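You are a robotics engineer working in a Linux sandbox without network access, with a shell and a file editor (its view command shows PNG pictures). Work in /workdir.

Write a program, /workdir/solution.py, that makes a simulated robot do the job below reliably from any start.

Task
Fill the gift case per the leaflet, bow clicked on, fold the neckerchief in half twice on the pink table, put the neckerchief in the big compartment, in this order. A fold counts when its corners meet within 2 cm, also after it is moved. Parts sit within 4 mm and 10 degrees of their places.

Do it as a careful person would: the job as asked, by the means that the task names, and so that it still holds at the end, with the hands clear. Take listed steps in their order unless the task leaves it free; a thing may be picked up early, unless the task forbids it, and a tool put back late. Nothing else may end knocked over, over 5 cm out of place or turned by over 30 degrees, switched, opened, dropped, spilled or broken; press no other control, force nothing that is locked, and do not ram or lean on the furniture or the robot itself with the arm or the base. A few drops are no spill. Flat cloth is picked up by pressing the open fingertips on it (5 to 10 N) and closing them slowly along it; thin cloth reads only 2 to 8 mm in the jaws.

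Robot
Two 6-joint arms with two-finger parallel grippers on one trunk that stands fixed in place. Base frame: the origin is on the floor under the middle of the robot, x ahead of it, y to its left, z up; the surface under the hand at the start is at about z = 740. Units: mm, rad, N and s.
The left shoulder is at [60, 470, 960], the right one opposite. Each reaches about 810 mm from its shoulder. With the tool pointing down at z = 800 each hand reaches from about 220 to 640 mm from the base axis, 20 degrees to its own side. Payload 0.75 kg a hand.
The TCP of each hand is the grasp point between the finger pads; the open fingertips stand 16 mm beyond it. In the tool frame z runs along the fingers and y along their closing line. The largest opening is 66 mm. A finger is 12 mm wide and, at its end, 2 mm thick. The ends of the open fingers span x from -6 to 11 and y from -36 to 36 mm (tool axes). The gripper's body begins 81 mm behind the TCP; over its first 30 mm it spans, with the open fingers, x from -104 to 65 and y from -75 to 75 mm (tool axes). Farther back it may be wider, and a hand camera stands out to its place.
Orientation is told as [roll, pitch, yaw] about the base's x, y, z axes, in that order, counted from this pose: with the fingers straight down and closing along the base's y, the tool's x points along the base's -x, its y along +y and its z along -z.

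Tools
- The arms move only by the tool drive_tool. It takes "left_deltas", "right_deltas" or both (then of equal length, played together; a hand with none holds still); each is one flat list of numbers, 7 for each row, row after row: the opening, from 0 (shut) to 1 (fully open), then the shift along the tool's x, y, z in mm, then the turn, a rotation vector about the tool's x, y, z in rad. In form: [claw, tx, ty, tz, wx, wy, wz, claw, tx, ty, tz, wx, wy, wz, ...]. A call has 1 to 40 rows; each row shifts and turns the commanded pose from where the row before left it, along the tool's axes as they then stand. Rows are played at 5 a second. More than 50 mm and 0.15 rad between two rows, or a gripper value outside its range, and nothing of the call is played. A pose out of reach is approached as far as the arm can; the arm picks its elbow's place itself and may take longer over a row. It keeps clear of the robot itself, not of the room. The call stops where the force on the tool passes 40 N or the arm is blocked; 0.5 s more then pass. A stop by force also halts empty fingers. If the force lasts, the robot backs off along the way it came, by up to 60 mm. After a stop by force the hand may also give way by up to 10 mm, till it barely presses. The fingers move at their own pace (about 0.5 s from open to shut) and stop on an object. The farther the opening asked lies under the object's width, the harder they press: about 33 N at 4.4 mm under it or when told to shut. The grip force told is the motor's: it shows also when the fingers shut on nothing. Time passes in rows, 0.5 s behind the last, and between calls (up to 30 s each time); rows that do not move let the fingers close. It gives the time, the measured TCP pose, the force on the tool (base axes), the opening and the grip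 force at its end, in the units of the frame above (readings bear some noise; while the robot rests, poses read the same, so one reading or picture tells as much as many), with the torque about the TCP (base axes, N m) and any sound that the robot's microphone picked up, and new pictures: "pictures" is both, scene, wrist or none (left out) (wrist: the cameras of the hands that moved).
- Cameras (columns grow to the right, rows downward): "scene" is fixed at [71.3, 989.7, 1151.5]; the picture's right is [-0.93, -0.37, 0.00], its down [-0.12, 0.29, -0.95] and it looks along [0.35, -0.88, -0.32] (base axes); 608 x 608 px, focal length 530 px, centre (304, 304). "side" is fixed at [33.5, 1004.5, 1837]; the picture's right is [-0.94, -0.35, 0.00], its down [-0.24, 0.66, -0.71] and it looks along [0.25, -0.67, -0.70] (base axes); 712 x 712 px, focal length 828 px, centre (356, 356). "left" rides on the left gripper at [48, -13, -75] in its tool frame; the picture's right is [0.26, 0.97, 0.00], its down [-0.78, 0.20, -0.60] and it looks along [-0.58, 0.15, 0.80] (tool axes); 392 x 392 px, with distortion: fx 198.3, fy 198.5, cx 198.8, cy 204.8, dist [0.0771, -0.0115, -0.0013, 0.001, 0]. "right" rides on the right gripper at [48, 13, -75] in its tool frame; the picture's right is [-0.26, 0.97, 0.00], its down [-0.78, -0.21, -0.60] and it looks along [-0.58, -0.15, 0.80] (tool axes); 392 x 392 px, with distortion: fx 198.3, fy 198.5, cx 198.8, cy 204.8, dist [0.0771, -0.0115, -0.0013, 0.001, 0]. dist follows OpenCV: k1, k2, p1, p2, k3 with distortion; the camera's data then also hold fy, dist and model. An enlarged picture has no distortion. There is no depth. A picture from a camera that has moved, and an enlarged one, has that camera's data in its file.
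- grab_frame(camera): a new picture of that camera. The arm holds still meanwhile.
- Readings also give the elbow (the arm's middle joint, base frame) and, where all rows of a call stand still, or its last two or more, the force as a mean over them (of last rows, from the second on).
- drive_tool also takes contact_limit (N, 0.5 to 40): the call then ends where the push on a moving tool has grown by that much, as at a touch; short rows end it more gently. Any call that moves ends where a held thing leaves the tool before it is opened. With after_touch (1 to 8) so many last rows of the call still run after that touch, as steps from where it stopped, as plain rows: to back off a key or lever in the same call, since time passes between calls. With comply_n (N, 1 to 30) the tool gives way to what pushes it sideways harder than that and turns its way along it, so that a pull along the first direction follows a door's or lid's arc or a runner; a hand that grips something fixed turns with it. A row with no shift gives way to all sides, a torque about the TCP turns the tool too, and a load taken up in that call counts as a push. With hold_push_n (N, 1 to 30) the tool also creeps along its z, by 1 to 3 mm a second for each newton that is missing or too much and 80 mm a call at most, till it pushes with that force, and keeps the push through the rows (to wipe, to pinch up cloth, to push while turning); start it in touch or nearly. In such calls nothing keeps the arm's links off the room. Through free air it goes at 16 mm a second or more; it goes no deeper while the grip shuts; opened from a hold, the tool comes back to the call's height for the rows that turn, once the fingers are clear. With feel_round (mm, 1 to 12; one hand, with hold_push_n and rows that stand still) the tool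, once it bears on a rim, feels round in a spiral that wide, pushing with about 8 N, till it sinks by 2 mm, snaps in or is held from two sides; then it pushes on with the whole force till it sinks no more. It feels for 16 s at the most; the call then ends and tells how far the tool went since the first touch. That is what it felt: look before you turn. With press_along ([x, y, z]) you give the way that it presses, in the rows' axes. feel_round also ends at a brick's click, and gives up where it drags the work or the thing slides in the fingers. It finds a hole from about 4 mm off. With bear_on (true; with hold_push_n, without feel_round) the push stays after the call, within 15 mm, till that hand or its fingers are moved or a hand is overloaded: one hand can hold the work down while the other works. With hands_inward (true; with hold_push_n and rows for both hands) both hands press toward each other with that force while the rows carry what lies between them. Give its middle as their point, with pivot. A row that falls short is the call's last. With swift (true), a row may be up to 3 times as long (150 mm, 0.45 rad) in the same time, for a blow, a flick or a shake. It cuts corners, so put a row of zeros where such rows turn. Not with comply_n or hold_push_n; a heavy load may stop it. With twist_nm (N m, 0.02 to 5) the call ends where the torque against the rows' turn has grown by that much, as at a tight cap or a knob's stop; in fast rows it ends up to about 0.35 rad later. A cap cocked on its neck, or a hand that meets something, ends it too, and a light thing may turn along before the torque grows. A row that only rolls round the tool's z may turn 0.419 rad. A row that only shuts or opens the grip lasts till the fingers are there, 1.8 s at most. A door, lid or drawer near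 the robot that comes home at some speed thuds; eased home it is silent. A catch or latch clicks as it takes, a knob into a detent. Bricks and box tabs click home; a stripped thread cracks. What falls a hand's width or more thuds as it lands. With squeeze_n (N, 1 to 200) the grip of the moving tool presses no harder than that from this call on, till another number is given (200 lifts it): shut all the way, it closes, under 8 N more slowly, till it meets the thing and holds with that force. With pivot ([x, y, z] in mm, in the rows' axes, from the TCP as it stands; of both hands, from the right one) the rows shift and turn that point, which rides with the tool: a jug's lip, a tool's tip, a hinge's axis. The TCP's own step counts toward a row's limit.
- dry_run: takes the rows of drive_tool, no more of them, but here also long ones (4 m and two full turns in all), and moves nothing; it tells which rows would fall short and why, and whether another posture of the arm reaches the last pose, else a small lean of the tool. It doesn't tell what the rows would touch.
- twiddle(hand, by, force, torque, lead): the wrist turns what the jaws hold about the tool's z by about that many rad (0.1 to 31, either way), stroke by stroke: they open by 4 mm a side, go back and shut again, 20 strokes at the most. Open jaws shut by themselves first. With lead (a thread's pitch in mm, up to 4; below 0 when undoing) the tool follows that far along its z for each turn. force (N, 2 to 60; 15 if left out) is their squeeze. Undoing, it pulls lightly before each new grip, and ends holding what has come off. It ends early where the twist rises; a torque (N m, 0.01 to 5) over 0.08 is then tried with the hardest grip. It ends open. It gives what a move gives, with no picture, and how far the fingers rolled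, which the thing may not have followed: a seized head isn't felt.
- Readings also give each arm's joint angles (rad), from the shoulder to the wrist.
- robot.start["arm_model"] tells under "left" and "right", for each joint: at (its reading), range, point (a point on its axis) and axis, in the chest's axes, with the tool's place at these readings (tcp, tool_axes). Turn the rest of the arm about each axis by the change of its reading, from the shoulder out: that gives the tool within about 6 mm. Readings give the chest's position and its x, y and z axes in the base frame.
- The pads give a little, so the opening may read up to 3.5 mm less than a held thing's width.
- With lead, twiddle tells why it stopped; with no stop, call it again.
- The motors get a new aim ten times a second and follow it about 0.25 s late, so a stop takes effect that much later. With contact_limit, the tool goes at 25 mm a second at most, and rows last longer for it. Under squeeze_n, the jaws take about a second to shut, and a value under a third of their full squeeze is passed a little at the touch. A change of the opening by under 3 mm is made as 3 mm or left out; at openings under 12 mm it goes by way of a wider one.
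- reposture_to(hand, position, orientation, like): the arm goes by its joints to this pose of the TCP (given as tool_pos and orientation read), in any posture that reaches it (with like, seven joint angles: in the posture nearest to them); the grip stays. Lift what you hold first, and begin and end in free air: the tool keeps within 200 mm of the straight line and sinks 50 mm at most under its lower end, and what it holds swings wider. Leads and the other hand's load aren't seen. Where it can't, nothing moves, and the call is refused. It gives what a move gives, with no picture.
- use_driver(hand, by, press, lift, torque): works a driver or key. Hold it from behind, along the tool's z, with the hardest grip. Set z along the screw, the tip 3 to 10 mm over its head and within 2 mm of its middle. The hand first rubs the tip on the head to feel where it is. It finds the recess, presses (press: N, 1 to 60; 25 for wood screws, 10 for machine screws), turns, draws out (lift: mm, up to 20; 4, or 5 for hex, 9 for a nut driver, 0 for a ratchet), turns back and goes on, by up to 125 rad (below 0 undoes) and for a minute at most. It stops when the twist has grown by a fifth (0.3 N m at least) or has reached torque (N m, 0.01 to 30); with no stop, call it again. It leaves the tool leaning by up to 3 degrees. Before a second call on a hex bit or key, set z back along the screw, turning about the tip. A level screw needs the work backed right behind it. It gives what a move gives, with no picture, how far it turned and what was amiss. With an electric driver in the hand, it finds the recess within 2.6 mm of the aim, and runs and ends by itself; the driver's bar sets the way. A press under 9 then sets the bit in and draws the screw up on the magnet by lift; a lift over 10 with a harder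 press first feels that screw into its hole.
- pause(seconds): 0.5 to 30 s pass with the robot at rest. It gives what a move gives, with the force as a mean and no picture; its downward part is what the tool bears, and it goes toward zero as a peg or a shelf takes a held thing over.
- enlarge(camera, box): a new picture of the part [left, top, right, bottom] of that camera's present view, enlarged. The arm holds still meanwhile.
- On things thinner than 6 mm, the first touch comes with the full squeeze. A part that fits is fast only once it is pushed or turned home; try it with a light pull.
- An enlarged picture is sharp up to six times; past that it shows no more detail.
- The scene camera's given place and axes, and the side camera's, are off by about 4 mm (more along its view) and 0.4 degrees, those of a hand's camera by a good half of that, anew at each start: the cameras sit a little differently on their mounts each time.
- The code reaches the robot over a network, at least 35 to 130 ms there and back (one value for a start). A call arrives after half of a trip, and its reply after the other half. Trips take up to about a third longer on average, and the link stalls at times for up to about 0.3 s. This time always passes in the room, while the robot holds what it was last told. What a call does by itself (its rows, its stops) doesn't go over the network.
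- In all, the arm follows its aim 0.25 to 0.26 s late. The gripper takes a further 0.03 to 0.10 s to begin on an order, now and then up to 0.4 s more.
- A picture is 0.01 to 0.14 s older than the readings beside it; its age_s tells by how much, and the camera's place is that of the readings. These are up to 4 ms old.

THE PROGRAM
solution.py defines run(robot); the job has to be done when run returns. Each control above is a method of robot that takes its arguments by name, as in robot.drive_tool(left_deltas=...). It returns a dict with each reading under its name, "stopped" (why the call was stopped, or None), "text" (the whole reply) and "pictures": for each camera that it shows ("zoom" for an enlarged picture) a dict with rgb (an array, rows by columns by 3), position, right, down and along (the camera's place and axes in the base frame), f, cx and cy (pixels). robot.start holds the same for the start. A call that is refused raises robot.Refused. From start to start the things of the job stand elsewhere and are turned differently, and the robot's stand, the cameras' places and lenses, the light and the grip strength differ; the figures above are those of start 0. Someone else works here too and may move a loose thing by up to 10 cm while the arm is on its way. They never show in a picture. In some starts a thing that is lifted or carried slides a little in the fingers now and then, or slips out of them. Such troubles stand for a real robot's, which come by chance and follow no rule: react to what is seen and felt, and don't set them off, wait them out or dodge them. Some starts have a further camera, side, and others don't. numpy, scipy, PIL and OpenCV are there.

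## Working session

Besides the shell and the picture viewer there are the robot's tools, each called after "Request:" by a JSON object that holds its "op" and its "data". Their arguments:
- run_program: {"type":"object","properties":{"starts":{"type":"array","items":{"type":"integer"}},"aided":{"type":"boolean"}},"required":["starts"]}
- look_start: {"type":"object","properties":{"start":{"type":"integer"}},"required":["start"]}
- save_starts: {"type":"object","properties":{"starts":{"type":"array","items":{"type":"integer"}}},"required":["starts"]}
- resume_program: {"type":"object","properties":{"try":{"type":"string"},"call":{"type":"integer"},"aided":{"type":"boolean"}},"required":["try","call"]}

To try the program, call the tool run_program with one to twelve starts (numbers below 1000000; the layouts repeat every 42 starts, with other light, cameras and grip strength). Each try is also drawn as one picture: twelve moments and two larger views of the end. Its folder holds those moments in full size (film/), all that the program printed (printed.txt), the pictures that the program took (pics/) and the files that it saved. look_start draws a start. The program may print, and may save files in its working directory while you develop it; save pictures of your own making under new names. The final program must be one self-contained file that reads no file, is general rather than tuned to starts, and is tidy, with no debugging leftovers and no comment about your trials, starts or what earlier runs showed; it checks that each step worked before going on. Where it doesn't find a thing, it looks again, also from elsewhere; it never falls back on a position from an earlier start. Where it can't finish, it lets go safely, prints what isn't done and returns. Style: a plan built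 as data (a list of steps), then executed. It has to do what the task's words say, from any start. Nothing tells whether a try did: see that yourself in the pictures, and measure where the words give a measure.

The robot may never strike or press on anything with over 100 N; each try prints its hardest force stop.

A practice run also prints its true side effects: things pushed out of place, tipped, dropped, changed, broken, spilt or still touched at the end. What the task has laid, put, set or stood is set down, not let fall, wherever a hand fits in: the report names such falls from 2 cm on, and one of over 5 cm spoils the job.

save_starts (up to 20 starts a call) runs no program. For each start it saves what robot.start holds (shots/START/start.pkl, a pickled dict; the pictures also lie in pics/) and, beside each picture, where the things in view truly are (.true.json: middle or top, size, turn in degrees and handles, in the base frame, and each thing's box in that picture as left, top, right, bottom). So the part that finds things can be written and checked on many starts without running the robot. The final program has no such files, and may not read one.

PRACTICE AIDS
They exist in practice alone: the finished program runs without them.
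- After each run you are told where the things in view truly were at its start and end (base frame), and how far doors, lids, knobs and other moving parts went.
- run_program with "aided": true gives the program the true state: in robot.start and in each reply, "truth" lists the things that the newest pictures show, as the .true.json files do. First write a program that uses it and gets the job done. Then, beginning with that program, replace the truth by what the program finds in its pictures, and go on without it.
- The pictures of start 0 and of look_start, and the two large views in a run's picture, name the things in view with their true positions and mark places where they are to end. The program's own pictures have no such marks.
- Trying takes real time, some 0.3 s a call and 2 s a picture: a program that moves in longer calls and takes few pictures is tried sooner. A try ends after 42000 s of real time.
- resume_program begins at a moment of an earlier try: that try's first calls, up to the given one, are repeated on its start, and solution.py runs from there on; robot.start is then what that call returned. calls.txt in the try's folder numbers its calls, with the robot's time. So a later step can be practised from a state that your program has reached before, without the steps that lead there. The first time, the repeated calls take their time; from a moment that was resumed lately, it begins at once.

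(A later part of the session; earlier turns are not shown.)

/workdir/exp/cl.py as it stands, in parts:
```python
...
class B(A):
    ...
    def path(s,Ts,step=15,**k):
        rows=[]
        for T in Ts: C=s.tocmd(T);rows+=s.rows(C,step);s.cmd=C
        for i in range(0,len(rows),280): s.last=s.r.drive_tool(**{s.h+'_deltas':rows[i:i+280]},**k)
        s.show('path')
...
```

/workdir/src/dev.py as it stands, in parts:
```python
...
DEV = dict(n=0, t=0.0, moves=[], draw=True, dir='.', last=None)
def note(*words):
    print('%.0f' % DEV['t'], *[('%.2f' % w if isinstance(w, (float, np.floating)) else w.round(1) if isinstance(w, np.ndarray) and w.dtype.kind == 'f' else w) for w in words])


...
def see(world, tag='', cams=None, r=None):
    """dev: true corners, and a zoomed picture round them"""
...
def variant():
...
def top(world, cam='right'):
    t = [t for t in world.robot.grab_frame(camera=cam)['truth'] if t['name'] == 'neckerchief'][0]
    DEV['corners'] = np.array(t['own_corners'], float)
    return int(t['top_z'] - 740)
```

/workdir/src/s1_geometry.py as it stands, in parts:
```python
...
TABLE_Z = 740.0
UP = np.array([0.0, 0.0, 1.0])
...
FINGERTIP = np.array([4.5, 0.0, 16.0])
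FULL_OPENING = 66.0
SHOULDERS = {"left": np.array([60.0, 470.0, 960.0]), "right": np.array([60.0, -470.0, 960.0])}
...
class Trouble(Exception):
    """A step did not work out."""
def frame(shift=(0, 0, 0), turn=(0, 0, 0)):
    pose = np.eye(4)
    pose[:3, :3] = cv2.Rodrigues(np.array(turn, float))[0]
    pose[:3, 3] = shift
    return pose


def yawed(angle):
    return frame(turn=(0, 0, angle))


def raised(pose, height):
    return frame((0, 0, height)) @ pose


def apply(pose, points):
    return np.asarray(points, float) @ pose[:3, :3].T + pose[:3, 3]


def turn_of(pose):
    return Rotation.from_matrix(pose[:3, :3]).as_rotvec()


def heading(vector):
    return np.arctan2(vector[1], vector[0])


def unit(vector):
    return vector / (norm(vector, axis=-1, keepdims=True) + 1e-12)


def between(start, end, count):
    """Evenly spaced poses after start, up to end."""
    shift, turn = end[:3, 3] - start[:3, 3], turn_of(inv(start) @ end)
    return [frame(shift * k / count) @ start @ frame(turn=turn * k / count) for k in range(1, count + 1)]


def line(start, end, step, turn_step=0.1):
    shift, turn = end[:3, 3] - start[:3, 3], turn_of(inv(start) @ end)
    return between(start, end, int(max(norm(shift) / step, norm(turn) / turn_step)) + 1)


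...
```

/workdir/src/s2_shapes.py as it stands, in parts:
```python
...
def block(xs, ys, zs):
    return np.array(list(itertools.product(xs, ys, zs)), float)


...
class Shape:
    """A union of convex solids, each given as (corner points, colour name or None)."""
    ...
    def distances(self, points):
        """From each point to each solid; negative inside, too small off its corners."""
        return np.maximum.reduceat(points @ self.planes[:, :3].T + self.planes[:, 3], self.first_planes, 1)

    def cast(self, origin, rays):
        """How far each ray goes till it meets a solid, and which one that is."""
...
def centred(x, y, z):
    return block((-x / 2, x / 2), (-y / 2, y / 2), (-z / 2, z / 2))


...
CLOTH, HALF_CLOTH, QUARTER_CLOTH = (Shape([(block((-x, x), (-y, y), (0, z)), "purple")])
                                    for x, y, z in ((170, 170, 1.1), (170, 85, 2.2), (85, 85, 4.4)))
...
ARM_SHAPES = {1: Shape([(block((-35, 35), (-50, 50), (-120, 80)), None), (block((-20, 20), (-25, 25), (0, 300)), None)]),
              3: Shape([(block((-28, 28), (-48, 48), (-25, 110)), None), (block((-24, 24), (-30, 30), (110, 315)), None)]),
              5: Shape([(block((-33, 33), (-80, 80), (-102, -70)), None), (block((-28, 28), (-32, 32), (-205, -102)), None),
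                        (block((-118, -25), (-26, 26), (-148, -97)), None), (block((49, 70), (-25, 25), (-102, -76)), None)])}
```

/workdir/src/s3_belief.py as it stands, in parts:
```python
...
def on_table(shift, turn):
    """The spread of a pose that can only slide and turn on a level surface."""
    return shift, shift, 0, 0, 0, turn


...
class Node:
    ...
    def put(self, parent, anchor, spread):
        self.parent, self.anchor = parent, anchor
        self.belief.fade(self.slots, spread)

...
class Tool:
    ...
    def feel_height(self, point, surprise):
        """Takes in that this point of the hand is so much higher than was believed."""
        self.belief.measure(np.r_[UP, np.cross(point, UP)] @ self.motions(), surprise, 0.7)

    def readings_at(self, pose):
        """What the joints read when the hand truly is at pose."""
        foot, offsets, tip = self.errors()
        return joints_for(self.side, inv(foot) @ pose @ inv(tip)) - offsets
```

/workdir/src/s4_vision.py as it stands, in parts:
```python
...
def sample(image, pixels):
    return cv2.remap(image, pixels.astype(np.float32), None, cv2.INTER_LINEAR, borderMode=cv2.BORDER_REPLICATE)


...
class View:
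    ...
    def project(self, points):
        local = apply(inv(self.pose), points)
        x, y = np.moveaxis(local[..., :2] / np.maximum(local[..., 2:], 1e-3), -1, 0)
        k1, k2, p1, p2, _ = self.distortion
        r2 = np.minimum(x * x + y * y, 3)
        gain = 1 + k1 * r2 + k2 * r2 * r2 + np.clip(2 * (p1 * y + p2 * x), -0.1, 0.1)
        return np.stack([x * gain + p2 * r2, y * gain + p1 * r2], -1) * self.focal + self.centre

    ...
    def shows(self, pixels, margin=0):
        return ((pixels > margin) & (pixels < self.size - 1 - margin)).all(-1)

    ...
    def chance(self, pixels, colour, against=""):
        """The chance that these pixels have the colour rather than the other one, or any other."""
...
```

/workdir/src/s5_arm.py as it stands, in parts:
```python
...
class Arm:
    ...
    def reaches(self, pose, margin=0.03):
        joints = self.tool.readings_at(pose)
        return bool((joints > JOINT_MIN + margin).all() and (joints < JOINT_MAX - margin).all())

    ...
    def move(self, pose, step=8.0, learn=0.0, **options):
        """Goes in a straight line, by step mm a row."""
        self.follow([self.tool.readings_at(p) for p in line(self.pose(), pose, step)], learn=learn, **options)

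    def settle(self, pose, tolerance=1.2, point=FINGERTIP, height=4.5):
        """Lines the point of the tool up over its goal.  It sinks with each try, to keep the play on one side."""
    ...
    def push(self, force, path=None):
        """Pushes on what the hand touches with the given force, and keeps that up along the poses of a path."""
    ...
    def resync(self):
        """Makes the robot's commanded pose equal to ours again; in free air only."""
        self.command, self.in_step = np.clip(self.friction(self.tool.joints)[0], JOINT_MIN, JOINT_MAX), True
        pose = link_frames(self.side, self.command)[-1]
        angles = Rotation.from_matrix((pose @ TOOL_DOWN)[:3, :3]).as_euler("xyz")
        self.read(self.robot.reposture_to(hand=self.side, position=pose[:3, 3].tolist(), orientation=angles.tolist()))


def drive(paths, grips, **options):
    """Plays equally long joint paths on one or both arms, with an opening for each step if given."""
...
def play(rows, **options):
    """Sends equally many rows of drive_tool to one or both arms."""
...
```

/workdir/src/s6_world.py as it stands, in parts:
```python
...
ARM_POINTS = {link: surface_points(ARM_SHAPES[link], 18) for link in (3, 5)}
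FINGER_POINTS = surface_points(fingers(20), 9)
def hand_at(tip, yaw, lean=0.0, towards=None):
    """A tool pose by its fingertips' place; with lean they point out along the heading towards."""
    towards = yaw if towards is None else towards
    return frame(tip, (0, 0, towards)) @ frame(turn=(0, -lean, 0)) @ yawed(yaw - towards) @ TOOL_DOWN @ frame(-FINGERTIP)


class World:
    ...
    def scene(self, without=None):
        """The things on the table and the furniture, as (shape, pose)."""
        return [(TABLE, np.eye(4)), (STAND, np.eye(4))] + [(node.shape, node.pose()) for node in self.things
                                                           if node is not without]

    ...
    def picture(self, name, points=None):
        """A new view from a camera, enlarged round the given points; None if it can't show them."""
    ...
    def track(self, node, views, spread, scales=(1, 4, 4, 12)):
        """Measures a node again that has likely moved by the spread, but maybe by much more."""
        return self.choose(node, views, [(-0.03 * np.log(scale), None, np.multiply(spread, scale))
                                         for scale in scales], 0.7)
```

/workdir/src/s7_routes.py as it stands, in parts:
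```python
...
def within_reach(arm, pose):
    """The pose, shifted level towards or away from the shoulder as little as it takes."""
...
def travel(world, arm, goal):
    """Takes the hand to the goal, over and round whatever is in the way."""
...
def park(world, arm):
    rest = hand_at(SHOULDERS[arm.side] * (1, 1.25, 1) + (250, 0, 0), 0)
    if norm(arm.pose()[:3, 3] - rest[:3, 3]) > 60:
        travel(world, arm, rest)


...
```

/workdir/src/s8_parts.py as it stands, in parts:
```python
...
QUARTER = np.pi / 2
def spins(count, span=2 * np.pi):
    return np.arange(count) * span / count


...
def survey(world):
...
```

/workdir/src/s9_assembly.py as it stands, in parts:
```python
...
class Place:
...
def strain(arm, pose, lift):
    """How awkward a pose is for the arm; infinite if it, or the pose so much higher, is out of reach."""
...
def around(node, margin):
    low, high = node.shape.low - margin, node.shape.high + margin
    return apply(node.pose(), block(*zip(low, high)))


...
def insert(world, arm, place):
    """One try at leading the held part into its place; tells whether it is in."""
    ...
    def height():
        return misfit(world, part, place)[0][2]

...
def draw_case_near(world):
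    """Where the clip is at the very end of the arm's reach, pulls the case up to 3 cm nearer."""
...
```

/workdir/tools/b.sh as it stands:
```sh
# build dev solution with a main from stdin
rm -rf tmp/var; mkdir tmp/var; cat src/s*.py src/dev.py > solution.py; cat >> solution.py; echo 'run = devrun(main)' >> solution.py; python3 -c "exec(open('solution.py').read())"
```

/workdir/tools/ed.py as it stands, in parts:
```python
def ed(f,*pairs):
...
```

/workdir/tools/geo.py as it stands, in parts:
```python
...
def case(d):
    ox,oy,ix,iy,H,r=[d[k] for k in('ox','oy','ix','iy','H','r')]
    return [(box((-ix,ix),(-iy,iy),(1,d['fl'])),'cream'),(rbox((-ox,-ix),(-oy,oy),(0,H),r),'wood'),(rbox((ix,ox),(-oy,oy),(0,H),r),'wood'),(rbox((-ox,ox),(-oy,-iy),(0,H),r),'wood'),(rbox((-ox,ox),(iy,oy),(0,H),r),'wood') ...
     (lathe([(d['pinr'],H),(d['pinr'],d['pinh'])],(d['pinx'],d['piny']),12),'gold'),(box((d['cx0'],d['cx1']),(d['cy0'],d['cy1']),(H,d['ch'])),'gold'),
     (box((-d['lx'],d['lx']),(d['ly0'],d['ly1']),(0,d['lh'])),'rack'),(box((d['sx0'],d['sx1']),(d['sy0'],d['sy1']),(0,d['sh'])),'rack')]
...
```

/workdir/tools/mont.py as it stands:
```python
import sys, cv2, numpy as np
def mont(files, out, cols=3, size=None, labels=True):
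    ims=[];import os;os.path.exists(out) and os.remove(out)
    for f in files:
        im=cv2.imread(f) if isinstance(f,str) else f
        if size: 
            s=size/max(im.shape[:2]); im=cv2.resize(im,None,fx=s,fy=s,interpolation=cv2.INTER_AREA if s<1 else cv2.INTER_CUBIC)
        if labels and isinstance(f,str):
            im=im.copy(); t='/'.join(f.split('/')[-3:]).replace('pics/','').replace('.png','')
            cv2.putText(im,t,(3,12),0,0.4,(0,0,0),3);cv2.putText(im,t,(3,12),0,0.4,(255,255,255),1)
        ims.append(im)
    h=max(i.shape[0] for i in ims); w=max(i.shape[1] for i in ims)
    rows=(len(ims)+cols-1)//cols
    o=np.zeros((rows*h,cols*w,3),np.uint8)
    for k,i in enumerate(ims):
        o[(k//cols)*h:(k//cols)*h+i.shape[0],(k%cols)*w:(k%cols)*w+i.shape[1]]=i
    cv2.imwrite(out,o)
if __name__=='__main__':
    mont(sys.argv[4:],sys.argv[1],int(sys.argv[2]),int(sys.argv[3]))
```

View /workdir/tmp/m.png

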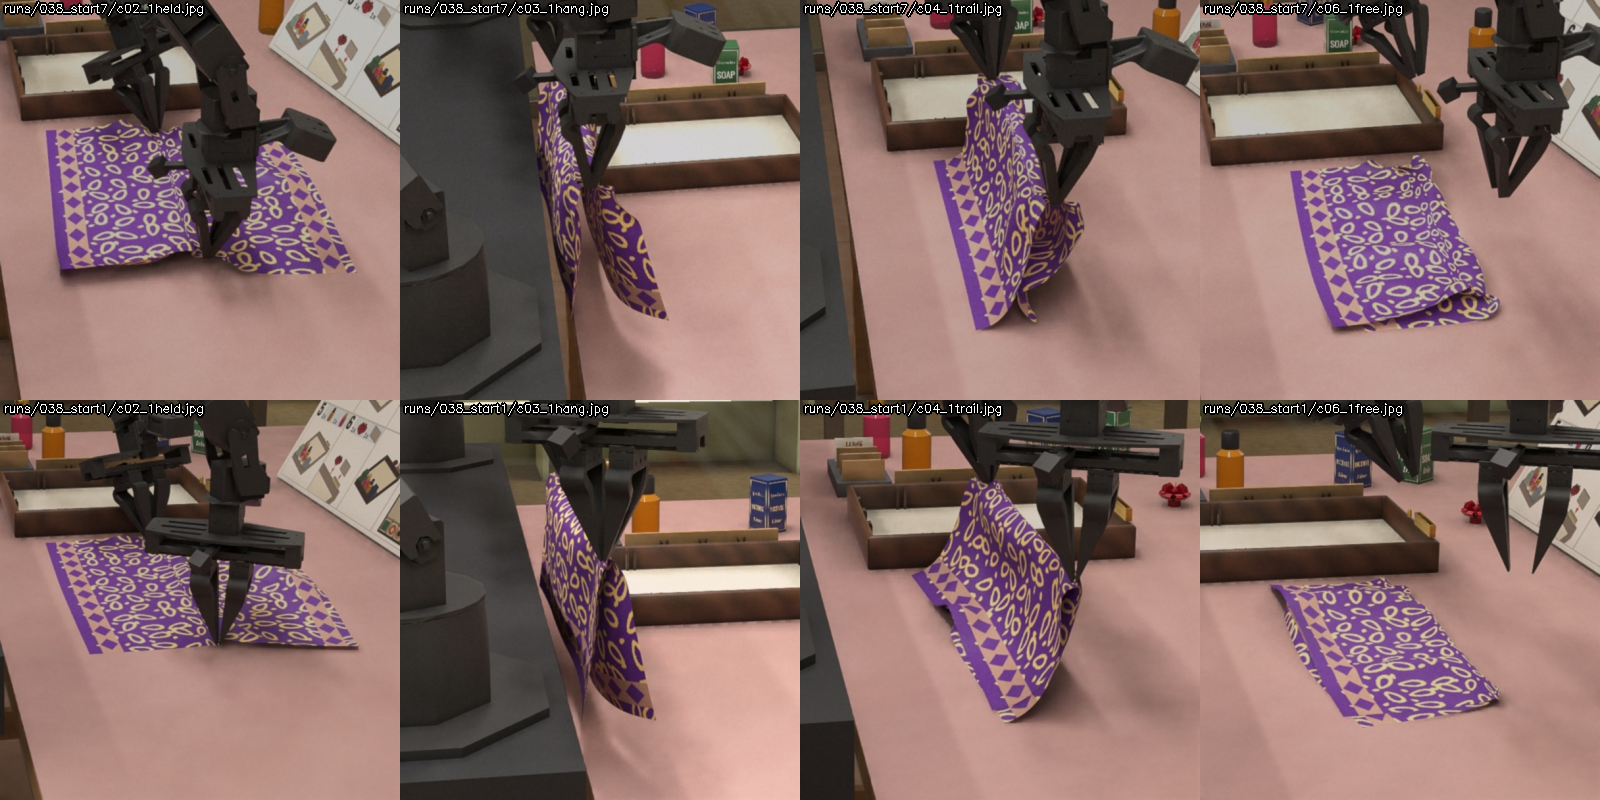

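```bash
cd /workdir; cat tmp/main10.py; for d in runs/037_start{15,3}; do echo == $d; grep -E 'SEE|TEST|GAPS' $d/out.txt | cut -c1-130; done; python3 tools/mont.py tmp/m.png 5 320 $(ls runs/037_start15/c*.jpg | sed -n '2,3p;6p;8,13p') $(ls runs/037_start3/c*.jpg | sed -n '6p;12,13p') $(ls runs/037_start7/c*.jpg | sed -n '6p;12,13p')
```

```text
def locate(world, cloth):
    B = cloth.pose()
    views = [world.picture(n) for n in ('left', 'right')] + [world.picture(n, around(cloth, 30)) for n in world.fixed_cameras]
    note('track', world.track(cloth, [x for x in views if x], on_table(2, 0.01)), (inv(B) @ cloth.pose())[:2, 3], np.degrees(turn_of(inv(B) @ cloth.pose())[2]))
    return cloth.pose()

def corner_hand(arm, x, y, lean, roll=0):
    s = np.sign(SHOULDERS[arm.side][1])
    return frame((x, s * y, 0), (0, roll, 0)) @ raised(on_top(hand_at((0, 0, 0), s * QUARTER, -lean)), -740)

def take_side(world, cloth, end, tag, op=36, out=8):
    L, R = world.arms['left'], world.arms['right']; hx, hy = cloth.shape.high[:2]; B = cloth.pose()
    x = end * (hx + out - op / 2); least = {L: 0, R: 0.35 if hy < 100 else 0}; H = {}
    for a in (R, L):
        lean = next(l for l in np.arange(least[a], 1, 0.02) if a.reaches(B @ frame((3, -5, 30)) @ corner_hand(a, x, hy - 12, l), 0.05))
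        H[a] = corner_hand(a, x, hy - 12, lean, end * 0.02); a.grip = op; note('lean', a.side, np.degrees(lean))
        travel(world, a, lean_into_reach(a, raised(B @ H[a], 80)))
    B = locate(world, cloth); c = shot(world, tag + 'flat')
    if tag == '1': DEV['M'] = B @ inv(frame((*c.mean(0)[:2], 740), (0, 0, heading(c[2] - c[1] + c[3] - c[0]))))
    todo = [R, L]
    for k in range(3):
        for a in todo:
            a.grip = op; a.move(raised(B @ H[a], 28), step=15); press_on(a, B @ H[a], 4)
        gather(todo); note('TEST', tag, L.tool.opening, R.tool.opening, top(world))
        todo = [a for a in H if a.tool.opening < 0.5]
        if not todo: break
        for a in todo: a.move(raised(a.pose(), 15))
        B = B @ frame((end * 10, 0, 0))
    shot(world, tag + 'held')
    return B @ frame((x, 0, 0)), {a: corner_hand(a, 0, hy - 13, least[a]) for a in H}

def release(world, holds, B, tag):
    grips(world, holds, [16, 16]); shot(world, tag + 'open')
    carry(holds, [B, B @ frame((50, 0, 0)), B @ frame((50, 0, 120))], 8)
    c = shot(world, tag + 'free')
    note('GAPS', [int(norm(c[i] - c[j])) for i, j in itertools.combinations(range(4), 2)], top(world))

def fold(world, cloth, v, tag):
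    A, holds = take_side(world, cloth, -1, tag, (50, 62)[v % 2], 7)
    h = 160; m = A @ frame((80, 0, 75))
    carry(holds, [A, raised(A, 50), raised(A, h)], 10); shot(world, tag + 'up')
    carry(holds, [raised(A, h), m], 10); c = apply(inv(A) @ DEV['M'], shot(world, tag + 'over'))
    far = c[c[:, 2] < 12][:, 0].mean() if tag == '1' else c[c[:, 2].argsort()[:2], 0].mean(); note('TEST far', far, c.round().tolist())
    B = A @ frame((far - (36, 48)[v % 2], 0, 10)); carry(holds, [m, B], 8)
    release(world, holds, B, tag)
    return A @ frame((far - 83, 0, 0))

def main(robot):
    v = variant()
    world = World(robot); DEV['draw'] = False; L, R = world.arms['left'], world.arms['right']
    survey(world); draw_case_near(world); park(world, L); DEV['wrist'] = 1
    cloth = next(n for n in world.things if n.name == 'neckerchief')
    cloth.anchor = cloth.anchor @ yawed(min(spins(4), key=lambda a: abs(turn_of(cloth.pose() @ yawed(a))[2])))
    edge = min(world.case.pose()[1, 3] - 107 - 24, 20)
    goal = frame((434, edge - 168, 740), (0, 0, 0.04)); slide(world, cloth, goal @ yawed(0.3 * turn_of(inv(cloth.pose()) @ goal)[2]))
    T = fold(world, cloth, v, '1')
    s = 1 if v < 2 else -1
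    cloth.shape = HALF_CLOTH; cloth.put(None, T @ yawed(s * QUARTER), on_table(10, 0.05)); locate(world, cloth); park(world, L)
    # s=1: turns clockwise (crease to the left), led by the left end
    slide(world, cloth, frame((410, edge - 240 if s > 0 else edge - 130, 740)), (120, -s * 25, 0)); R.move(within_reach(R, raised(R.pose(), 120)), step=25); locate(world, cloth); shot(world, 'turned')
    slide(world, cloth, frame((430, edge - 85, 740)), (0, -s * 15, 0))
    T = fold(world, cloth, v, '2')
== runs/037_start15
120 SEE 1flat [[255, -70, 0], [263, -410, 0], [602, -402, 0], [595, -62, 0]] 1.00 0.00 [62.4, 62.1] {}
146 TEST 1 1.60 1.60 16
146 SEE 1held [[280, -76, 2], [288, -393, 12], [577, -403, 0], [570, -63, 0]] 0.94 16.00 [1.6, 1.6] {}
152 SEE 1up [[277, -73, 153], [285, -395, 168], [480, -410, 0], [476, -70, 0]] 0.66 168.00 [1.6, 1.6] {}
155 SEE 1over [[358, -71, 70], [365, -391, 83], [476, -409, 0], [478, -69, 0]] 0.56 83.00 [1.6, 1.6] {}
155 TEST far 194.17 [[79.0, 167.0, 70.0], [79.0, -153.0, 83.0], [189.0, -174.0, 0.0], [199.0, 166.0, 0.0]]
159 SEE 1open [[420, -72, 10], [437, -390, 15], [480, -408, 0], [477, -68, 0]] 0.52 21.00 [15.7, 15.7] {}
166 SEE 1free [[428, -71, 1], [444, -391, 1], [480, -408, 0], [478, -68, 0]] 0.52 19.00 [15.7, 15.7] {}
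166 GAPS [320, 340, 50, 39, 324, 340] 19
202 SEE turned [[576, -329, 1], [261, -384, 2], [248, -423, 0], [581, -381, 0]] 0.52 14.00 [15.7, 65.6] {}
234 SEE 2flat [[596, -191, 1], [276, -202, 2], [258, -239, 0], [594, -243, 0]] 0.52 14.00 [62.4, 61.4] {}
261 TEST 2 1.90 1.90 46
261 SEE 2held [[569, -188, 0], [260, -192, 34], [283, -235, 1], [565, -244, 0]] 0.45 46.00 [1.9, 1.9] {}
266 SEE 2up [[470, -183, 0], [270, -194, 186], [280, -231, 157], [465, -238, 0]] 0.32 197.00 [1.9, 1.6] {}
270 SEE 2over [[463, -185, 1], [363, -196, 84], [359, -231, 73], [453, -240, 0]] 0.27 106.00 [1.9, 1.6] {}
270 TEST far 175.26 [[180.0, -31.0, 1.0], [80.0, -42.0, 84.0], [76.0, -77.0, 73.0], [170.0, -86.0, 0.0]]
274 SEE 2open [[464, -187, 1], [442, -177, 1], [402, -230, 12], [453, -240, 0]] 0.26 38.00 [16.0, 15.7] {}
281 SEE 2free [[467, -195, 1], [448, -192, 2], [431, -233, 14], [449, -246, 0]] 0.25 38.00 [16.0, 15.7] {}
281 GAPS [19, 53, 54, 45, 54, 26] 38
== runs/037_start3
132 SEE 1flat [[264, -70, 0], [273, -410, 0], [613, -400, 0], [603, -60, 0]] 1.00 0.00 [61.6, 61.9] {}
166 TEST 1 0.00 1.80 19
181 TEST 1 1.30 1.80 34
181 SEE 1held [[280, -78, 14], [296, -395, 12], [585, -400, 0], [568, -60, 0]] 0.91 34.00 [1.3, 1.8] {}
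186 SEE 1up [[278, -81, 175], [287, -394, 170], [475, -414, 0], [472, -74, 0]] 0.66 183.00 [1.3, 1.8] {}
189 SEE 1over [[354, -76, 85], [366, -390, 88], [471, -413, 0], [472, -73, 0]] 0.53 93.00 [1.3, 1.8] {}
189 TEST far 189.00 [[76.0, 161.0, 85.0], [79.0, -153.0, 88.0], [183.0, -179.0, 0.0], [195.0, 161.0, 0.0]]
193 SEE 1open [[409, -78, 30], [426, -389, 20], [476, -413, 0], [472, -73, 0]] 0.53 33.00 [16.4, 15.9] {}
200 SEE 1free [[404, -79, 32], [425, -389, 20], [475, -413, 0], [472, -73, 0]] 0.53 32.00 [16.4, 15.9] {}
200 GAPS [310, 342, 75, 58, 320, 340] 32
231 SEE turned [[249, -180, 33], [563, -178, 10], [585, -118, 0], [249, -107, 0]] 0.52 33.00 [16.4, 66.0] {}
260 SEE 2flat [[266, -144, 32], [580, -129, 10], [601, -68, 0], [264, -68, 0]] 0.51 32.00 [61.9, 61.9] {}
287 TEST 2 1.80 2.10 59
287 SEE 2held [[264, -143, 59], [545, -142, 10], [564, -76, 0], [291, -80, 7]] 0.45 59.00 [1.8, 2.1] {}
292 SEE 2up [[286, -143, 216], [443, -130, 8], [459, -63, 0], [283, -80, 166]] 0.29 216.00 [1.8, 2.1] {}
296 SEE 2over [[440, -180, 45], [441, -130, 8], [458, -62, 0], [360, -79, 76]] 0.26 101.00 [1.8, 2.1] {}
296 TEST far 164.58 [[155.0, -28.0, 45.0], [156.0, 22.0, 8.0], [173.0, 90.0, 0.0], [75.0, 73.0, 76.0]]
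299 SEE 2open [[459, -162, 1], [443, -129, 7], [457, -61, 0], [413, -81, 3]] 0.26 34.00 [15.6, 16.1] {}
307 SEE 2free [[460, -159, 1], [443, -130, 5], [457, -61, 0], [413, -79, 3]] 0.26 27.00 [15.6, 16.1] {}
307 GAPS [33, 98, 92, 70, 59, 47] 27
```

View /workdir/tmp/m.png

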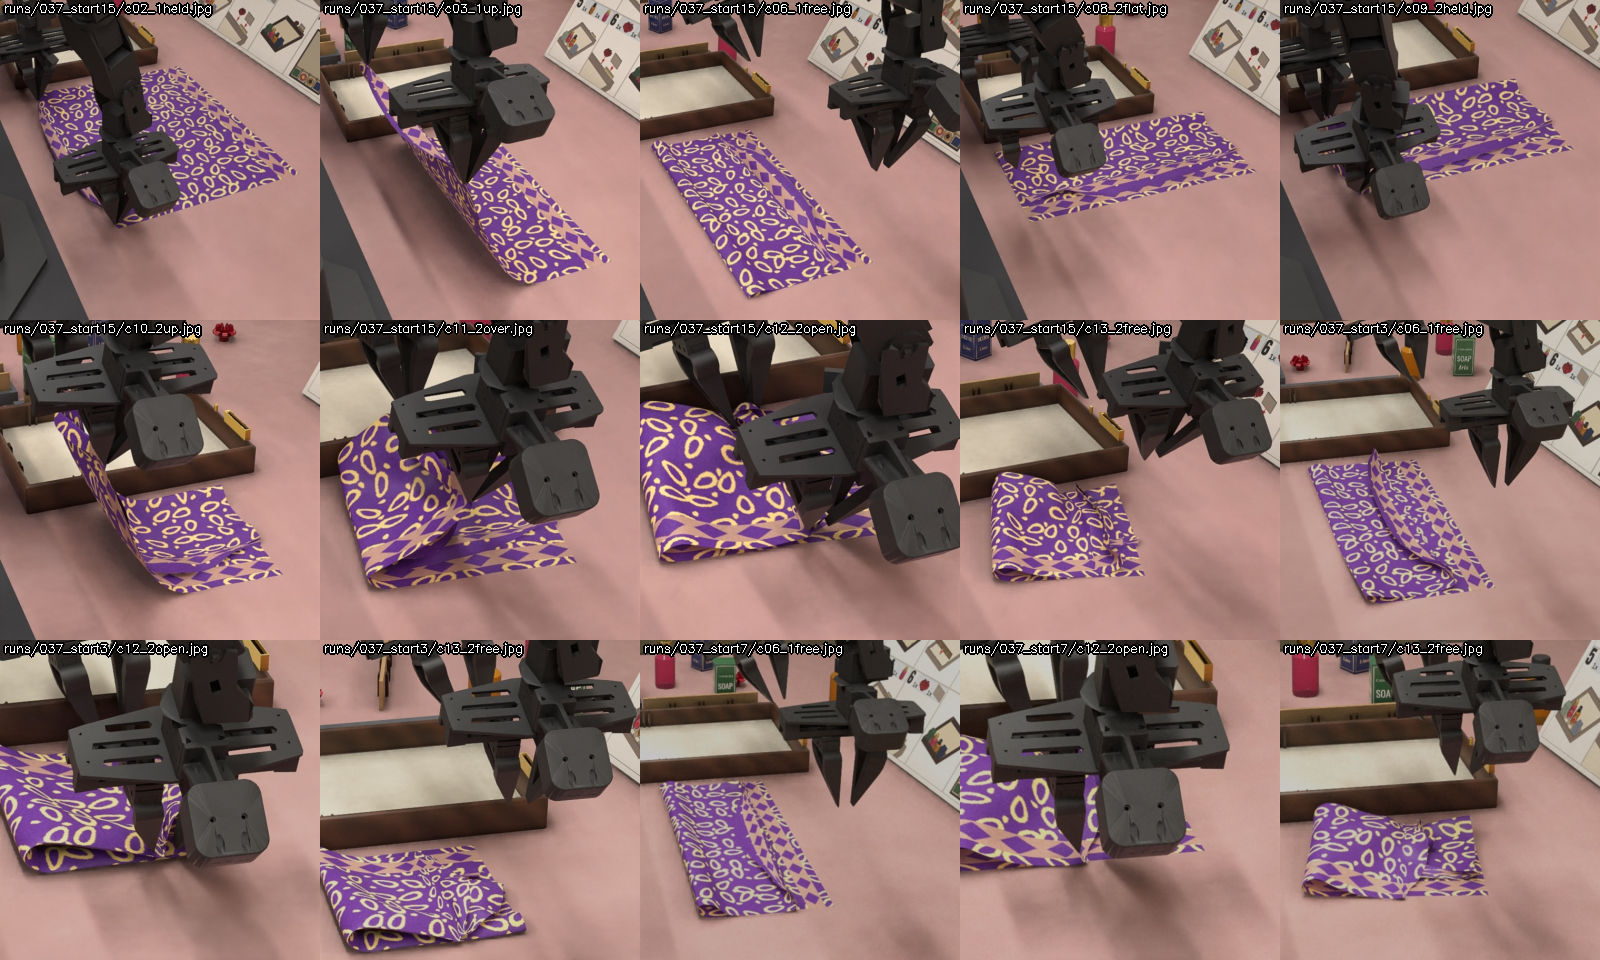

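```bash
cd /workdir; cp src/sa_cloth.py tmp/sa_old.py; cat tools/ed.py; cat > src/sa_sight.py <<'E'


# ---------------------------------------------------------------------------------------------
# Seeing the cloth.  In its frame the next crease runs along y and an open edge lies at -y.
# ---------------------------------------------------------------------------------------------

def closed(mask):
    return cv2.morphologyEx(np.uint8(mask), cv2.MORPH_CLOSE, cv2.getStructuringElement(cv2.MORPH_ELLIPSE, (11, 11))) > 0


def silhouette(world, views, level):
    """The points at that level which all views take for cloth, and those of them on its rim."""
    steps, centre = np.arange(-320, 321, 2.0), world.cloth.pose()[:3, 3]
    grid = np.stack(np.meshgrid(centre[0] + steps, centre[1] + steps, [level + 2]), -1)[:, :, 0]
    seen = free = np.zeros(grid.shape[:2], bool)
    for view in views:
        at = np.float32(view.project(grid))
        depth = np.minimum(cast(view, view.arms + world.scene(world.cloth)[1:], view.grid(130))[0], 1e4)
        depth = sample(cv2.erode(np.float32(depth.reshape(130, 130)), np.ones((3, 3))), at / view.size * 130 - 0.5)
        hidden = ~view.shows(at, 2) | (depth < 0.95 * norm(grid - view.pose[:3, 3], axis=2))
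        purple = (view.chance(at, "purple") > 0.5) & ~hidden
        seen, free = seen | closed(purple), free | ~closed(purple | hidden)
    _, labels, stats, _ = cv2.connectedComponentsWithStats(cv2.morphologyEx(np.uint8(seen & ~free), cv2.MORPH_OPEN, None))
    mask = (labels > 0) & (stats[labels, cv2.CC_STAT_AREA] > 250)
    draw_silhouette(views, grid, mask, free)  # DEV
    return grid[mask], grid[mask & (cv2.dilate(np.uint8(free), None) > 0)]


def edge_of(rim, axis, sign, span):
    """The line through the rim's points on one side, within a span along it: (slope, offset)."""
    rim = rim[(rim[:, 1 - axis] > span[0]) & (rim[:, 1 - axis] < span[1]) & (sign * rim[:, axis] > 0)]
    if len(rim) < 6:
        raise Trouble("an edge of the neckerchief is hidden")
    along, out = rim[:, 1 - axis], rim[:, axis]
    edge = 0, np.median(out)
    for scale in (12, 6, 4, 4):
        edge = np.polyfit(along, out, 1, w=1 / (1 + ((out - np.polyval(edge, along)) / scale) ** 2))
    return edge


def outline_cloth(world, views, level=TABLE_Z):
    """Fits a rectangle to the folded cloth, by its open edge and the corners at that."""
    cloth, (area, rim) = world.cloth, silhouette(world, views, level)
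    if len(area) < 1500:
        raise Trouble("the neckerchief is not to be seen")
    centre, size, angle = cv2.minAreaRect(np.float32(area[:, :2]))
    poses = [frame((*centre, level), (0, 0, np.radians(angle) + k * QUARTER)) for k in range(4)
             if size[k % 2] > 0.65 * size[1 - k % 2]]
    pose = max(poses, key=lambda option: option[:3, 0] @ cloth.pose()[:3, 0])
    x, y, _ = apply(inv(pose), area).max(0)
    pose = pose @ yawed(np.clip(edge_of(apply(inv(pose), rim), 1, -1, (22 - x, x - 22))[0], -0.2, 0.2))
    own = apply(inv(pose), rim)
    xs = [np.polyval(edge_of(own, 0, sign, (14 - y, 0.3 * y)), 25 - y) for sign in (-1, 1)]
    ys = [edge_of(own, 1, sign, (-45, 45))[1] for sign in (-1, 1)]
    cloth.put(None, pose @ frame((np.mean(xs), np.mean(ys), 0)), np.zeros(6))
    cloth.shape = sheet(np.ptp(xs), np.ptp(ys))
    cloth.fill = len(area) * 4 / np.prod(size)
    note("OUTLINE", cloth.pose()[:2, 3], np.degrees(heading(cloth.pose()[:, 0])), 2 * cloth.shape.high[:2], np.array(size), cloth.fill)  # DEV


def look_at_cloth(world, arm, level=TABLE_Z):
    """Measures the cloth from above both of its long edges."""
    cloth, views = world.cloth, []
    lookouts = [[cloth.pose() @ hand_at((0, way * y, 200), way * QUARTER, -0.25) for y in (-40, 80)] for way in (1, -1)]
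    arm.grip = FULL_OPENING
    for pose in min(lookouts, key=lambda poses: sum(strain(arm, pose, 0) for pose in poses)):
        travel(world, arm, within_reach(arm, pose))
        views.append(world.picture(arm.side))
    outline_cloth(world, views, level)
E
git mv 2>/dev/null; rm src/sa_cloth.py; cat > src/sb_cloth.py <<'E'


# ---------------------------------------------------------------------------------------------
# Handling the cloth
# ---------------------------------------------------------------------------------------------

def on_top(pose, height=0.0):
    """The tool pose with its lowest fingertip at that height."""
    return raised(pose, height - apply(pose, FINGER_POINTS)[:, 2].min())


def crease_hand(arm, reach, lean):
    """In the cloth's frame: the hand that closes across the crease, so far out on its own side."""
    side = np.sign(SHOULDERS[arm.side][1])
    return on_top(hand_at((0, side * reach, 0), -side * QUARTER, lean))


def press_on(arm, pose, force, thickness=0.7):
    arm.settle(raised(pose, 6), 1.5)
    arm.move(raised(pose, thickness - 1.2), step=3)
    arm.push(-force * UP)
    arm.tool.feel_height(arm.tip(), (on_top(arm.pose(), TABLE_Z + thickness) - arm.pose())[2, 3])
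    note("touch", arm.side, (arm.pose() - pose)[:3, 3], turn_of(inv(pose) @ arm.pose()) * 1e3, arm.force)  # DEV


def slide(world, goal, spot=(0, 0, 0), force=2.0):
    """Moves the cloth over the table, with the open fingertips pressed on a spot of it."""
    arm, cloth = world.arms["right"], world.cloth
    start, hands = cloth.pose(), [on_top(hand_at(spot, yaw)) for yaw in spins(8)]
    hand = min(hands, key=lambda hand: sum(strain(arm, pose @ hand, 30) for pose in [start] + between(start, goal, 6)))
    arm.grip = FULL_OPENING
    travel(world, arm, raised(start @ hand, 40))
    press_on(arm, start @ hand, force)
    arm.push(-force * UP, [pose @ hand for pose in line(start, goal, 6, 0.04)])
    arm.move(raised(arm.pose(), 40))
    cloth.put(None, goal, on_table(6, 0.08))


def lean_into_reach(arm, pose):
    """The pose, leaned about its fingertips away from the shoulder as little as it takes."""
    tip = apply(pose, FINGERTIP)
    axis = unit(np.cross(tip - SHOULDERS[arm.side], UP))
    for lean in np.arange(0, 1.3, 0.02):
        if arm.reaches(frame(tip, axis * lean) @ frame(-tip) @ pose, 0.07):
            return frame(tip, axis * lean) @ frame(-tip) @ pose
    raise Trouble("out of reach")


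def crease_holds(world, pose, reach):
    """For both hands, the most upright holds on the crease in which they reach it and keep apart."""
    leans = {arm: next((lean for lean in np.arange(0, 1, 0.02)
                        if arm.reaches(raised(pose, 30) @ crease_hand(arm, reach - 8, lean), 0.05)), None)
             for arm in world.arms.values()}
    for least in np.arange(0, 1, 0.02) if None not in leans.values() else ():
        holds = {arm: crease_hand(arm, reach, max(least, lean)) for arm, lean in leans.items()}
        one, other = holds.values()
        if ARM_SHAPES[5].distances(apply(inv(one) @ other, ARM_POINTS[5])).min() > 14:
            return holds
    raise Trouble("the neckerchief is out of reach")


def carry(holds, stations, step=14.0):
    """Takes the hands through stations of the cloth's frame; on the first leg they come to their holds in it."""
    legs = [line(start, end, step, step / 200) for start, end in zip(stations, stations[1:])]
    paths, to_tip = {}, frame(FINGERTIP)
    for arm, hold in holds.items():
        tips = between(inv(stations[0]) @ arm.pose() @ to_tip, hold @ to_tip, len(legs[0]))
        poses = [pose @ tips[min(k, len(tips) - 1)] @ inv(to_tip) for k, pose in enumerate(sum(legs, []))]
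        paths[arm] = [arm.tool.readings_at(lean_into_reach(arm, pose)) for pose in poses]
    drive(paths, {})


def gather(arms, force):
    """Closes the fingers slowly along the table."""
    for _ in range(4):
        count = int(max(arm.tool.opening for arm in arms) / 3.6) + 1
        grips = {arm: np.r_[np.linspace(arm.tool.opening, 0, count + 1)[1:], 0] for arm in arms}
        rows = {arm: [[opening * (opening > 9) / FULL_OPENING] + [0] * 6 for opening in grips[arm]] for arm in arms}
        try:
            return play(rows, squeeze_n=200)
        except Trouble:  # a fold that gives way between the pads ends the call
            for arm in arms:
                arm.grip = arm.tool.opening * (arm.tool.opening > 9)
                arm.push(-force * UP)
E
python3 - <<'E'
import sys; sys.path.insert(0,'tools')
from ed import ed
ed('s2','''CLOTH, HALF_CLOTH, QUARTER_CLOTH = (Shape([(block((-x, x), (-y, y), (0, z)), "purple")])
                                    for x, y, z in ((170, 170, 1.1), (170, 85, 2.2), (85, 85, 4.4)))
''','''CLOTH = sheet(340, 340)
''','''def bottle(''','''def sheet(length, width):
    return Shape([(centred(length, width, 1.1) + 0.55 * UP, "purple")])


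def bottle(''')
ed('s6','self.case, self.racks, self.parts, self.things = None, [], [], []','self.case, self.cloth, self.racks, self.parts, self.things = None, None, [], [], []')
ed('s8','''        if colour == "rack":
            world.racks.append(node)
''','''        if colour == "rack":
            world.racks.append(node)
        elif shape is CLOTH:
            world.cloth = node
''')
E
cat > tmp/common.py <<'E'
def shot(world, tag):
    top(world, 'side')
    c = np.array([a.tip() for a in world.arms.values() if a.tip()[2] < 1000 and abs(a.tip()[1]) < 500] or [DEV['corners'].mean(0)])
    m = world.cloth.pose()[:3, 3][None]
    return see(world, tag, ['scene'], np.r_[DEV['corners'] + 25, DEV['corners'] - 25, c + 40, c - 40, c - (0, 0, 1) * (c - 740), m + 70, m - 70])

def locate(world, cloth):
    B = cloth.pose()
    views = [world.picture(n) for n in ('left', 'right')] + [world.picture(n, around(cloth, 30)) for n in world.fixed_cameras]
    note('track', world.track(cloth, [x for x in views if x], on_table(2, 0.01)), (inv(B) @ cloth.pose())[:2, 3], np.degrees(turn_of(inv(B) @ cloth.pose())[2]))
    return cloth.pose()

def setup(robot):
    world = World(robot); DEV['draw'] = False; L, R = world.arms['left'], world.arms['right']
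    survey(world); draw_case_near(world); park(world, L)
    cloth = world.cloth
    cloth.anchor = cloth.anchor @ yawed(min(spins(4), key=lambda a: abs(turn_of(cloth.pose() @ yawed(a))[2])))
    return world, cloth, L, R

def gaps(world, c):
    note('GAPS', [int(norm(c[i] - c[j])) for i, j in itertools.combinations(range(4), 2)], top(world))
E
cat >> src/dev.py <<'E'


def draw_silhouette(views, grid, mask, free):
    ims = [np.uint8(np.clip(sample(v.rgb, v.project(grid))[..., ::-1], 0, 255)) * v.shows(v.project(grid))[..., None] for v in views]
    ims = [cv2.resize(i, None, fx=2, fy=2) for i in ims]
    for i in ims:
        cv2.drawContours(i, cv2.findContours(cv2.resize(np.uint8(mask), None, fx=2, fy=2), cv2.RETR_LIST, cv2.CHAIN_APPROX_NONE)[0], -1, (0, 255, 0), 1)
    DEV['k'] = DEV.get('k', 0) + 1
    cv2.imwrite('s%02d.jpg' % DEV['k'], np.hstack([i[110:-110, 110:-110][::-1] for i in ims]))
E
cat > tmp/main13.py <<'E'
def pinch(world, B, holds, tag, op=66, again=44, th=0.7):
    todo = list(holds)
    for k in range(4):
        for a in todo:
            a.grip = again if k else op; a.move(raised(B @ holds[a], 28), step=15); a.resync(); press_on(a, B @ holds[a], 6, th)
        gather(todo, 6); o = [a.tool.opening for a in todo]; t = top(world)
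        for a in todo:
            try: a.move(raised(a.pose(), 20), step=5); a.move(raised(a.pose(), -17), step=5)
            except Trouble: pass
        note('TEST', tag, [a.side for a in todo], o, [a.tool.opening for a in todo], t)
        todo = [a for a in todo if a.tool.opening < 0.5]
        if not todo: break
    shot(world, tag + 'held')
    if todo: raise Trouble('no hold')

def fold(world, tag):
    cloth = world.cloth; B = cloth.pose(); holds = crease_holds(world, B, cloth.shape.high[1] - 14)
    for a in list(holds)[::-1]:
        a.grip = 66; travel(world, a, lean_into_reach(a, raised(B @ holds[a], 80)))
    if tag == '1': B = locate(world, cloth)
    shot(world, tag + 'flat')
    pinch(world, B, holds, tag, th=0.7 * int(tag))
    at = lambda x, h: frame((x, B[1, 3], 740 + h))
    carry(holds, [B, raised(B, 50)]); shot(world, tag + 'tent')
    carry(holds, [raised(B, 50), raised(B, 185), at(215, 175)]); shot(world, tag + 'hang')
    carry(holds, [at(215, 175), at(290, 138), at(370, 105), at(435, 50), at(470, 10)], 10)
    grips(world, holds, [18, 18])
    carry(holds, [at(470, 10), at(485, 22), at(485, 120)])
    cloth.put(None, at(395, 0) @ yawed(-QUARTER * (tag == '1')), np.zeros(6))
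    gaps(world, shot(world, tag + 'free'))
    park(world, world.arms['left']); look_at_cloth(world, world.arms['right'])

def stow(world, v):
    cloth = world.cloth; L, R = world.arms['left'], world.arms['right']; hx, hy = cloth.shape.high[:2]
    B = cloth.pose() @ frame((hx + 8 - 20, 0, 0))
    holds = crease_holds(world, B, hy - 22) if v % 2 else {R: crease_hand(R, 0, 0.7)}
    for a in list(holds)[::-1]:
        a.grip = 40; travel(world, a, lean_into_reach(a, raised(B @ holds[a], 80)))
    pinch(world, B, {a: frame(turn=(0, 0.03, 0)) @ h for a, h in holds.items()}, '3', 40, 50, 1.4)
    at = lambda x, h: world.case.pose() @ frame((x - 60, 0, h))
    carry(holds, [B, raised(B, 50), raised(B, 200), at(-110, 190)]); shot(world, '3hang')
    carry(holds, [at(-110, 190), at(-110, 150), at(-40, 130), at(20, 90), at(60, 45), at(90, 16)], 10)
    grips(world, holds, [18, 18])
    carry(holds, [at(90, 16), at(95, 28), at(95, 120)])
    cloth.put(None, at(20, 6), np.zeros(6))
    gaps(world, shot(world, '3free'))
    park(world, R); look_at_cloth(world, L, 746)
    hx, hy = cloth.shape.high[:2]; C = cloth.pose() @ frame((-hx, -hy, 0)); G = world.case.pose() @ frame((-135, -100, 6))
    hand = min((on_top(hand_at((62, 62, 0), yaw)) for yaw in np.radians([45, -135])), key=lambda h: strain(L, G @ h, 30))
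    travel(world, L, raised(C @ hand, 50)); L.move(raised(C @ hand, 8)); L.move(raised(C @ hand, 2), step=3); L.push(-1.5 * UP)
    for d in (0, 10, 20):
        N = G @ frame((-d, -d, 0)); L.push(-1.5 * UP, [raised(p @ hand, 2) for p in line(C, N, 4)]); C = N
        gaps(world, shot(world, 'sq%d' % d))
    L.move(raised(L.pose(), 120)); gaps(world, shot(world, 'end'))

def main(robot):
    v = variant(); world, cloth, L, R = setup(robot)
    edge = min(world.case.pose()[1, 3] - 107 - 46, 20)
    goal = frame((410, edge - 168, 740)); slide(world, goal @ yawed(0.3 * turn_of(inv(cloth.pose()) @ goal)[2]))
    fold(world, '1')
    slide(world, frame((430, edge - 130, 740)), (120, 15, 0)); look_at_cloth(world, R)
    slide(world, frame((410, edge - cloth.shape.high[1], 740)), (0, 0, 0)); look_at_cloth(world, R)
    fold(world, '2')
    slide(world, frame((350, edge - cloth.shape.high[1], 740)), (0, 0, 0)); look_at_cloth(world, R)
    stow(world, v)
E
cat tmp/common.py tmp/main13.py | sh tools/b.sh
```

```text
def ed(f,*pairs):
    import glob
    f=glob.glob(f'src/{f}*')[0];s=open(f).read()
    for a,b in zip(pairs[::2],pairs[1::2]):
        if isinstance(a,tuple):
            assert s.count(a[0])==1,(s.count(a[0]),a[0]);i=s.index(a[0]);j=s.index(a[1],i+1) if a[1] else len(s);s=s[:i]+b+s[j:]
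        else:
            assert s.count(a)==1,(s.count(a),a);s=s.replace(a,b)
    open(f,'w').write(s)
```

Request:
{"op": "run_program", "data": {"starts": [1,3], "aided": true}}

```text
start 1: the program ran to its end; ended at 387 s after 201 calls; force stops 0; side effects: none; picture: runs/040_start1/film.png
truly, at the start (base frame, mm): long divider middle [415.0, 202.0, 765.0], turned 0.0 degrees; short divider middle [285.0, 333.0, 765.0], turned -90.0 degrees; short divider middle [285.0, 297.0, 765.0], turned -90.0 degrees; short divider middle [285.0, 261.0, 765.0], turned -90.0 degrees; greeting card middle [285.0, 369.0, 767.0], turned 0.0 degrees; soap box middle [642.0, 387.0, 779.0], turned -51.0 degrees; rose water bottle middle [327.0, 462.0, 785.0], turned -22.0 degrees; amber oil bottle middle [364.0, 338.0, 785.0], turned 147.0 degrees; incense box middle [543.0, 365.0, 779.0], turned -153.0 degrees; red bow middle [650.0, 154.0, 752.0], turned 178.0 degrees; neckerchief middle [415.0, -256.0, 740.0], its own corners [[257.0, -75.0, 740.0], [234.0, -414.0, 740.0], [573.0, -437.0, 740.0], [596.0, -98.0, 740.0]], 100% lying open; pink table top [580.0, -70.0, 740.0], turned -90.0 degrees; big compartment top [447.0, 45.0, 746.0], turned -90.0 degrees; gift case middle [415.0, 45.0, 765.0], turned -90.0 degrees
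truly, at the end (base frame, mm): long divider middle [415.0, 202.0, 765.0], turned 0.0 degrees; short divider middle [285.0, 333.0, 765.0], turned -90.0 degrees; short divider middle [285.0, 297.0, 765.0], turned -90.0 degrees; short divider middle [285.0, 261.0, 765.0], turned -90.0 degrees; greeting card middle [285.0, 369.0, 767.0], turned 0.0 degrees; soap box middle [642.0, 387.0, 779.0], turned -51.0 degrees; rose water bottle middle [327.0, 462.0, 785.0], turned -22.0 degrees; amber oil bottle middle [364.0, 338.0, 785.0], turned 147.0 degrees; incense box middle [543.0, 365.0, 779.0], turned -153.0 degrees; red bow middle [650.0, 154.0, 752.0], turned 178.0 degrees; neckerchief middle [350.0, 80.0, 765.0], its own corners [[287.0, 43.0, 797.0], [347.0, -12.0, 767.0], [363.0, 28.0, 746.0], [245.0, 65.0, 791.0]], 19% lying open; pink table top [580.0, -70.0, 740.0], turned -90.0 degrees; big compartment top [428.0, 67.0, 746.0], turned -90.0 degrees; gift case middle [396.0, 67.0, 765.0], turned -90.0 degrees

start 3: the program ran to its end; ended at 475 s after 244 calls; force stops 0; side effects: none; picture: runs/040_start3/film.png
truly, at the start (base frame, mm): long divider middle [468.0, 384.0, 759.0], turned -105.0 degrees; short divider middle [285.0, 333.0, 765.0], turned -90.0 degrees; short divider middle [285.0, 297.0, 765.0], turned -90.0 degrees; short divider middle [285.0, 261.0, 765.0], turned -90.0 degrees; greeting card middle [285.0, 369.0, 767.0], turned 0.0 degrees; soap box middle [658.0, 245.0, 779.0], turned 167.0 degrees; rose water bottle middle [659.0, 353.0, 785.0], turned -116.0 degrees; amber oil bottle middle [554.0, 239.0, 785.0], turned -101.0 degrees; incense box middle [275.0, 497.0, 779.0], turned 113.0 degrees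; red bow middle [359.0, 325.0, 752.0], turned -66.0 degrees; neckerchief middle [482.0, -276.0, 740.0], its own corners [[321.0, -97.0, 740.0], [303.0, -437.0, 740.0], [643.0, -455.0, 740.0], [661.0, -115.0, 740.0]], 100% lying open; pink table top [580.0, -70.0, 740.0], turned -90.0 degrees; big compartment top [447.0, 45.0, 746.0], turned -90.0 degrees; gift case middle [415.0, 45.0, 765.0], turned -90.0 degrees
truly, at the end (base frame, mm): long divider middle [468.0, 384.0, 759.0], turned -105.0 degrees; short divider middle [285.0, 333.0, 765.0], turned -90.0 degrees; short divider middle [285.0, 297.0, 765.0], turned -90.0 degrees; short divider middle [285.0, 261.0, 765.0], turned -90.0 degrees; greeting card middle [285.0, 369.0, 767.0], turned 0.0 degrees; soap box middle [658.0, 245.0, 779.0], turned 167.0 degrees; rose water bottle middle [659.0, 353.0, 785.0], turned -116.0 degrees; amber oil bottle middle [554.0, 239.0, 785.0], turned -101.0 degrees; incense box middle [275.0, 497.0, 779.0], turned 113.0 degrees; red bow middle [359.0, 325.0, 752.0], turned -66.0 degrees; neckerchief middle [329.0, 34.0, 751.0], its own corners [[261.0, -31.0, 773.0], [292.0, -35.0, 746.0], [261.0, -24.0, 765.0], [261.0, -9.0, 770.0]], 12% lying open; pink table top [580.0, -70.0, 740.0], turned -90.0 degrees; big compartment top [427.0, 65.0, 746.0], turned -90.0 degrees; gift case middle [396.0, 65.0, 765.0], turned -90.0 degrees
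```

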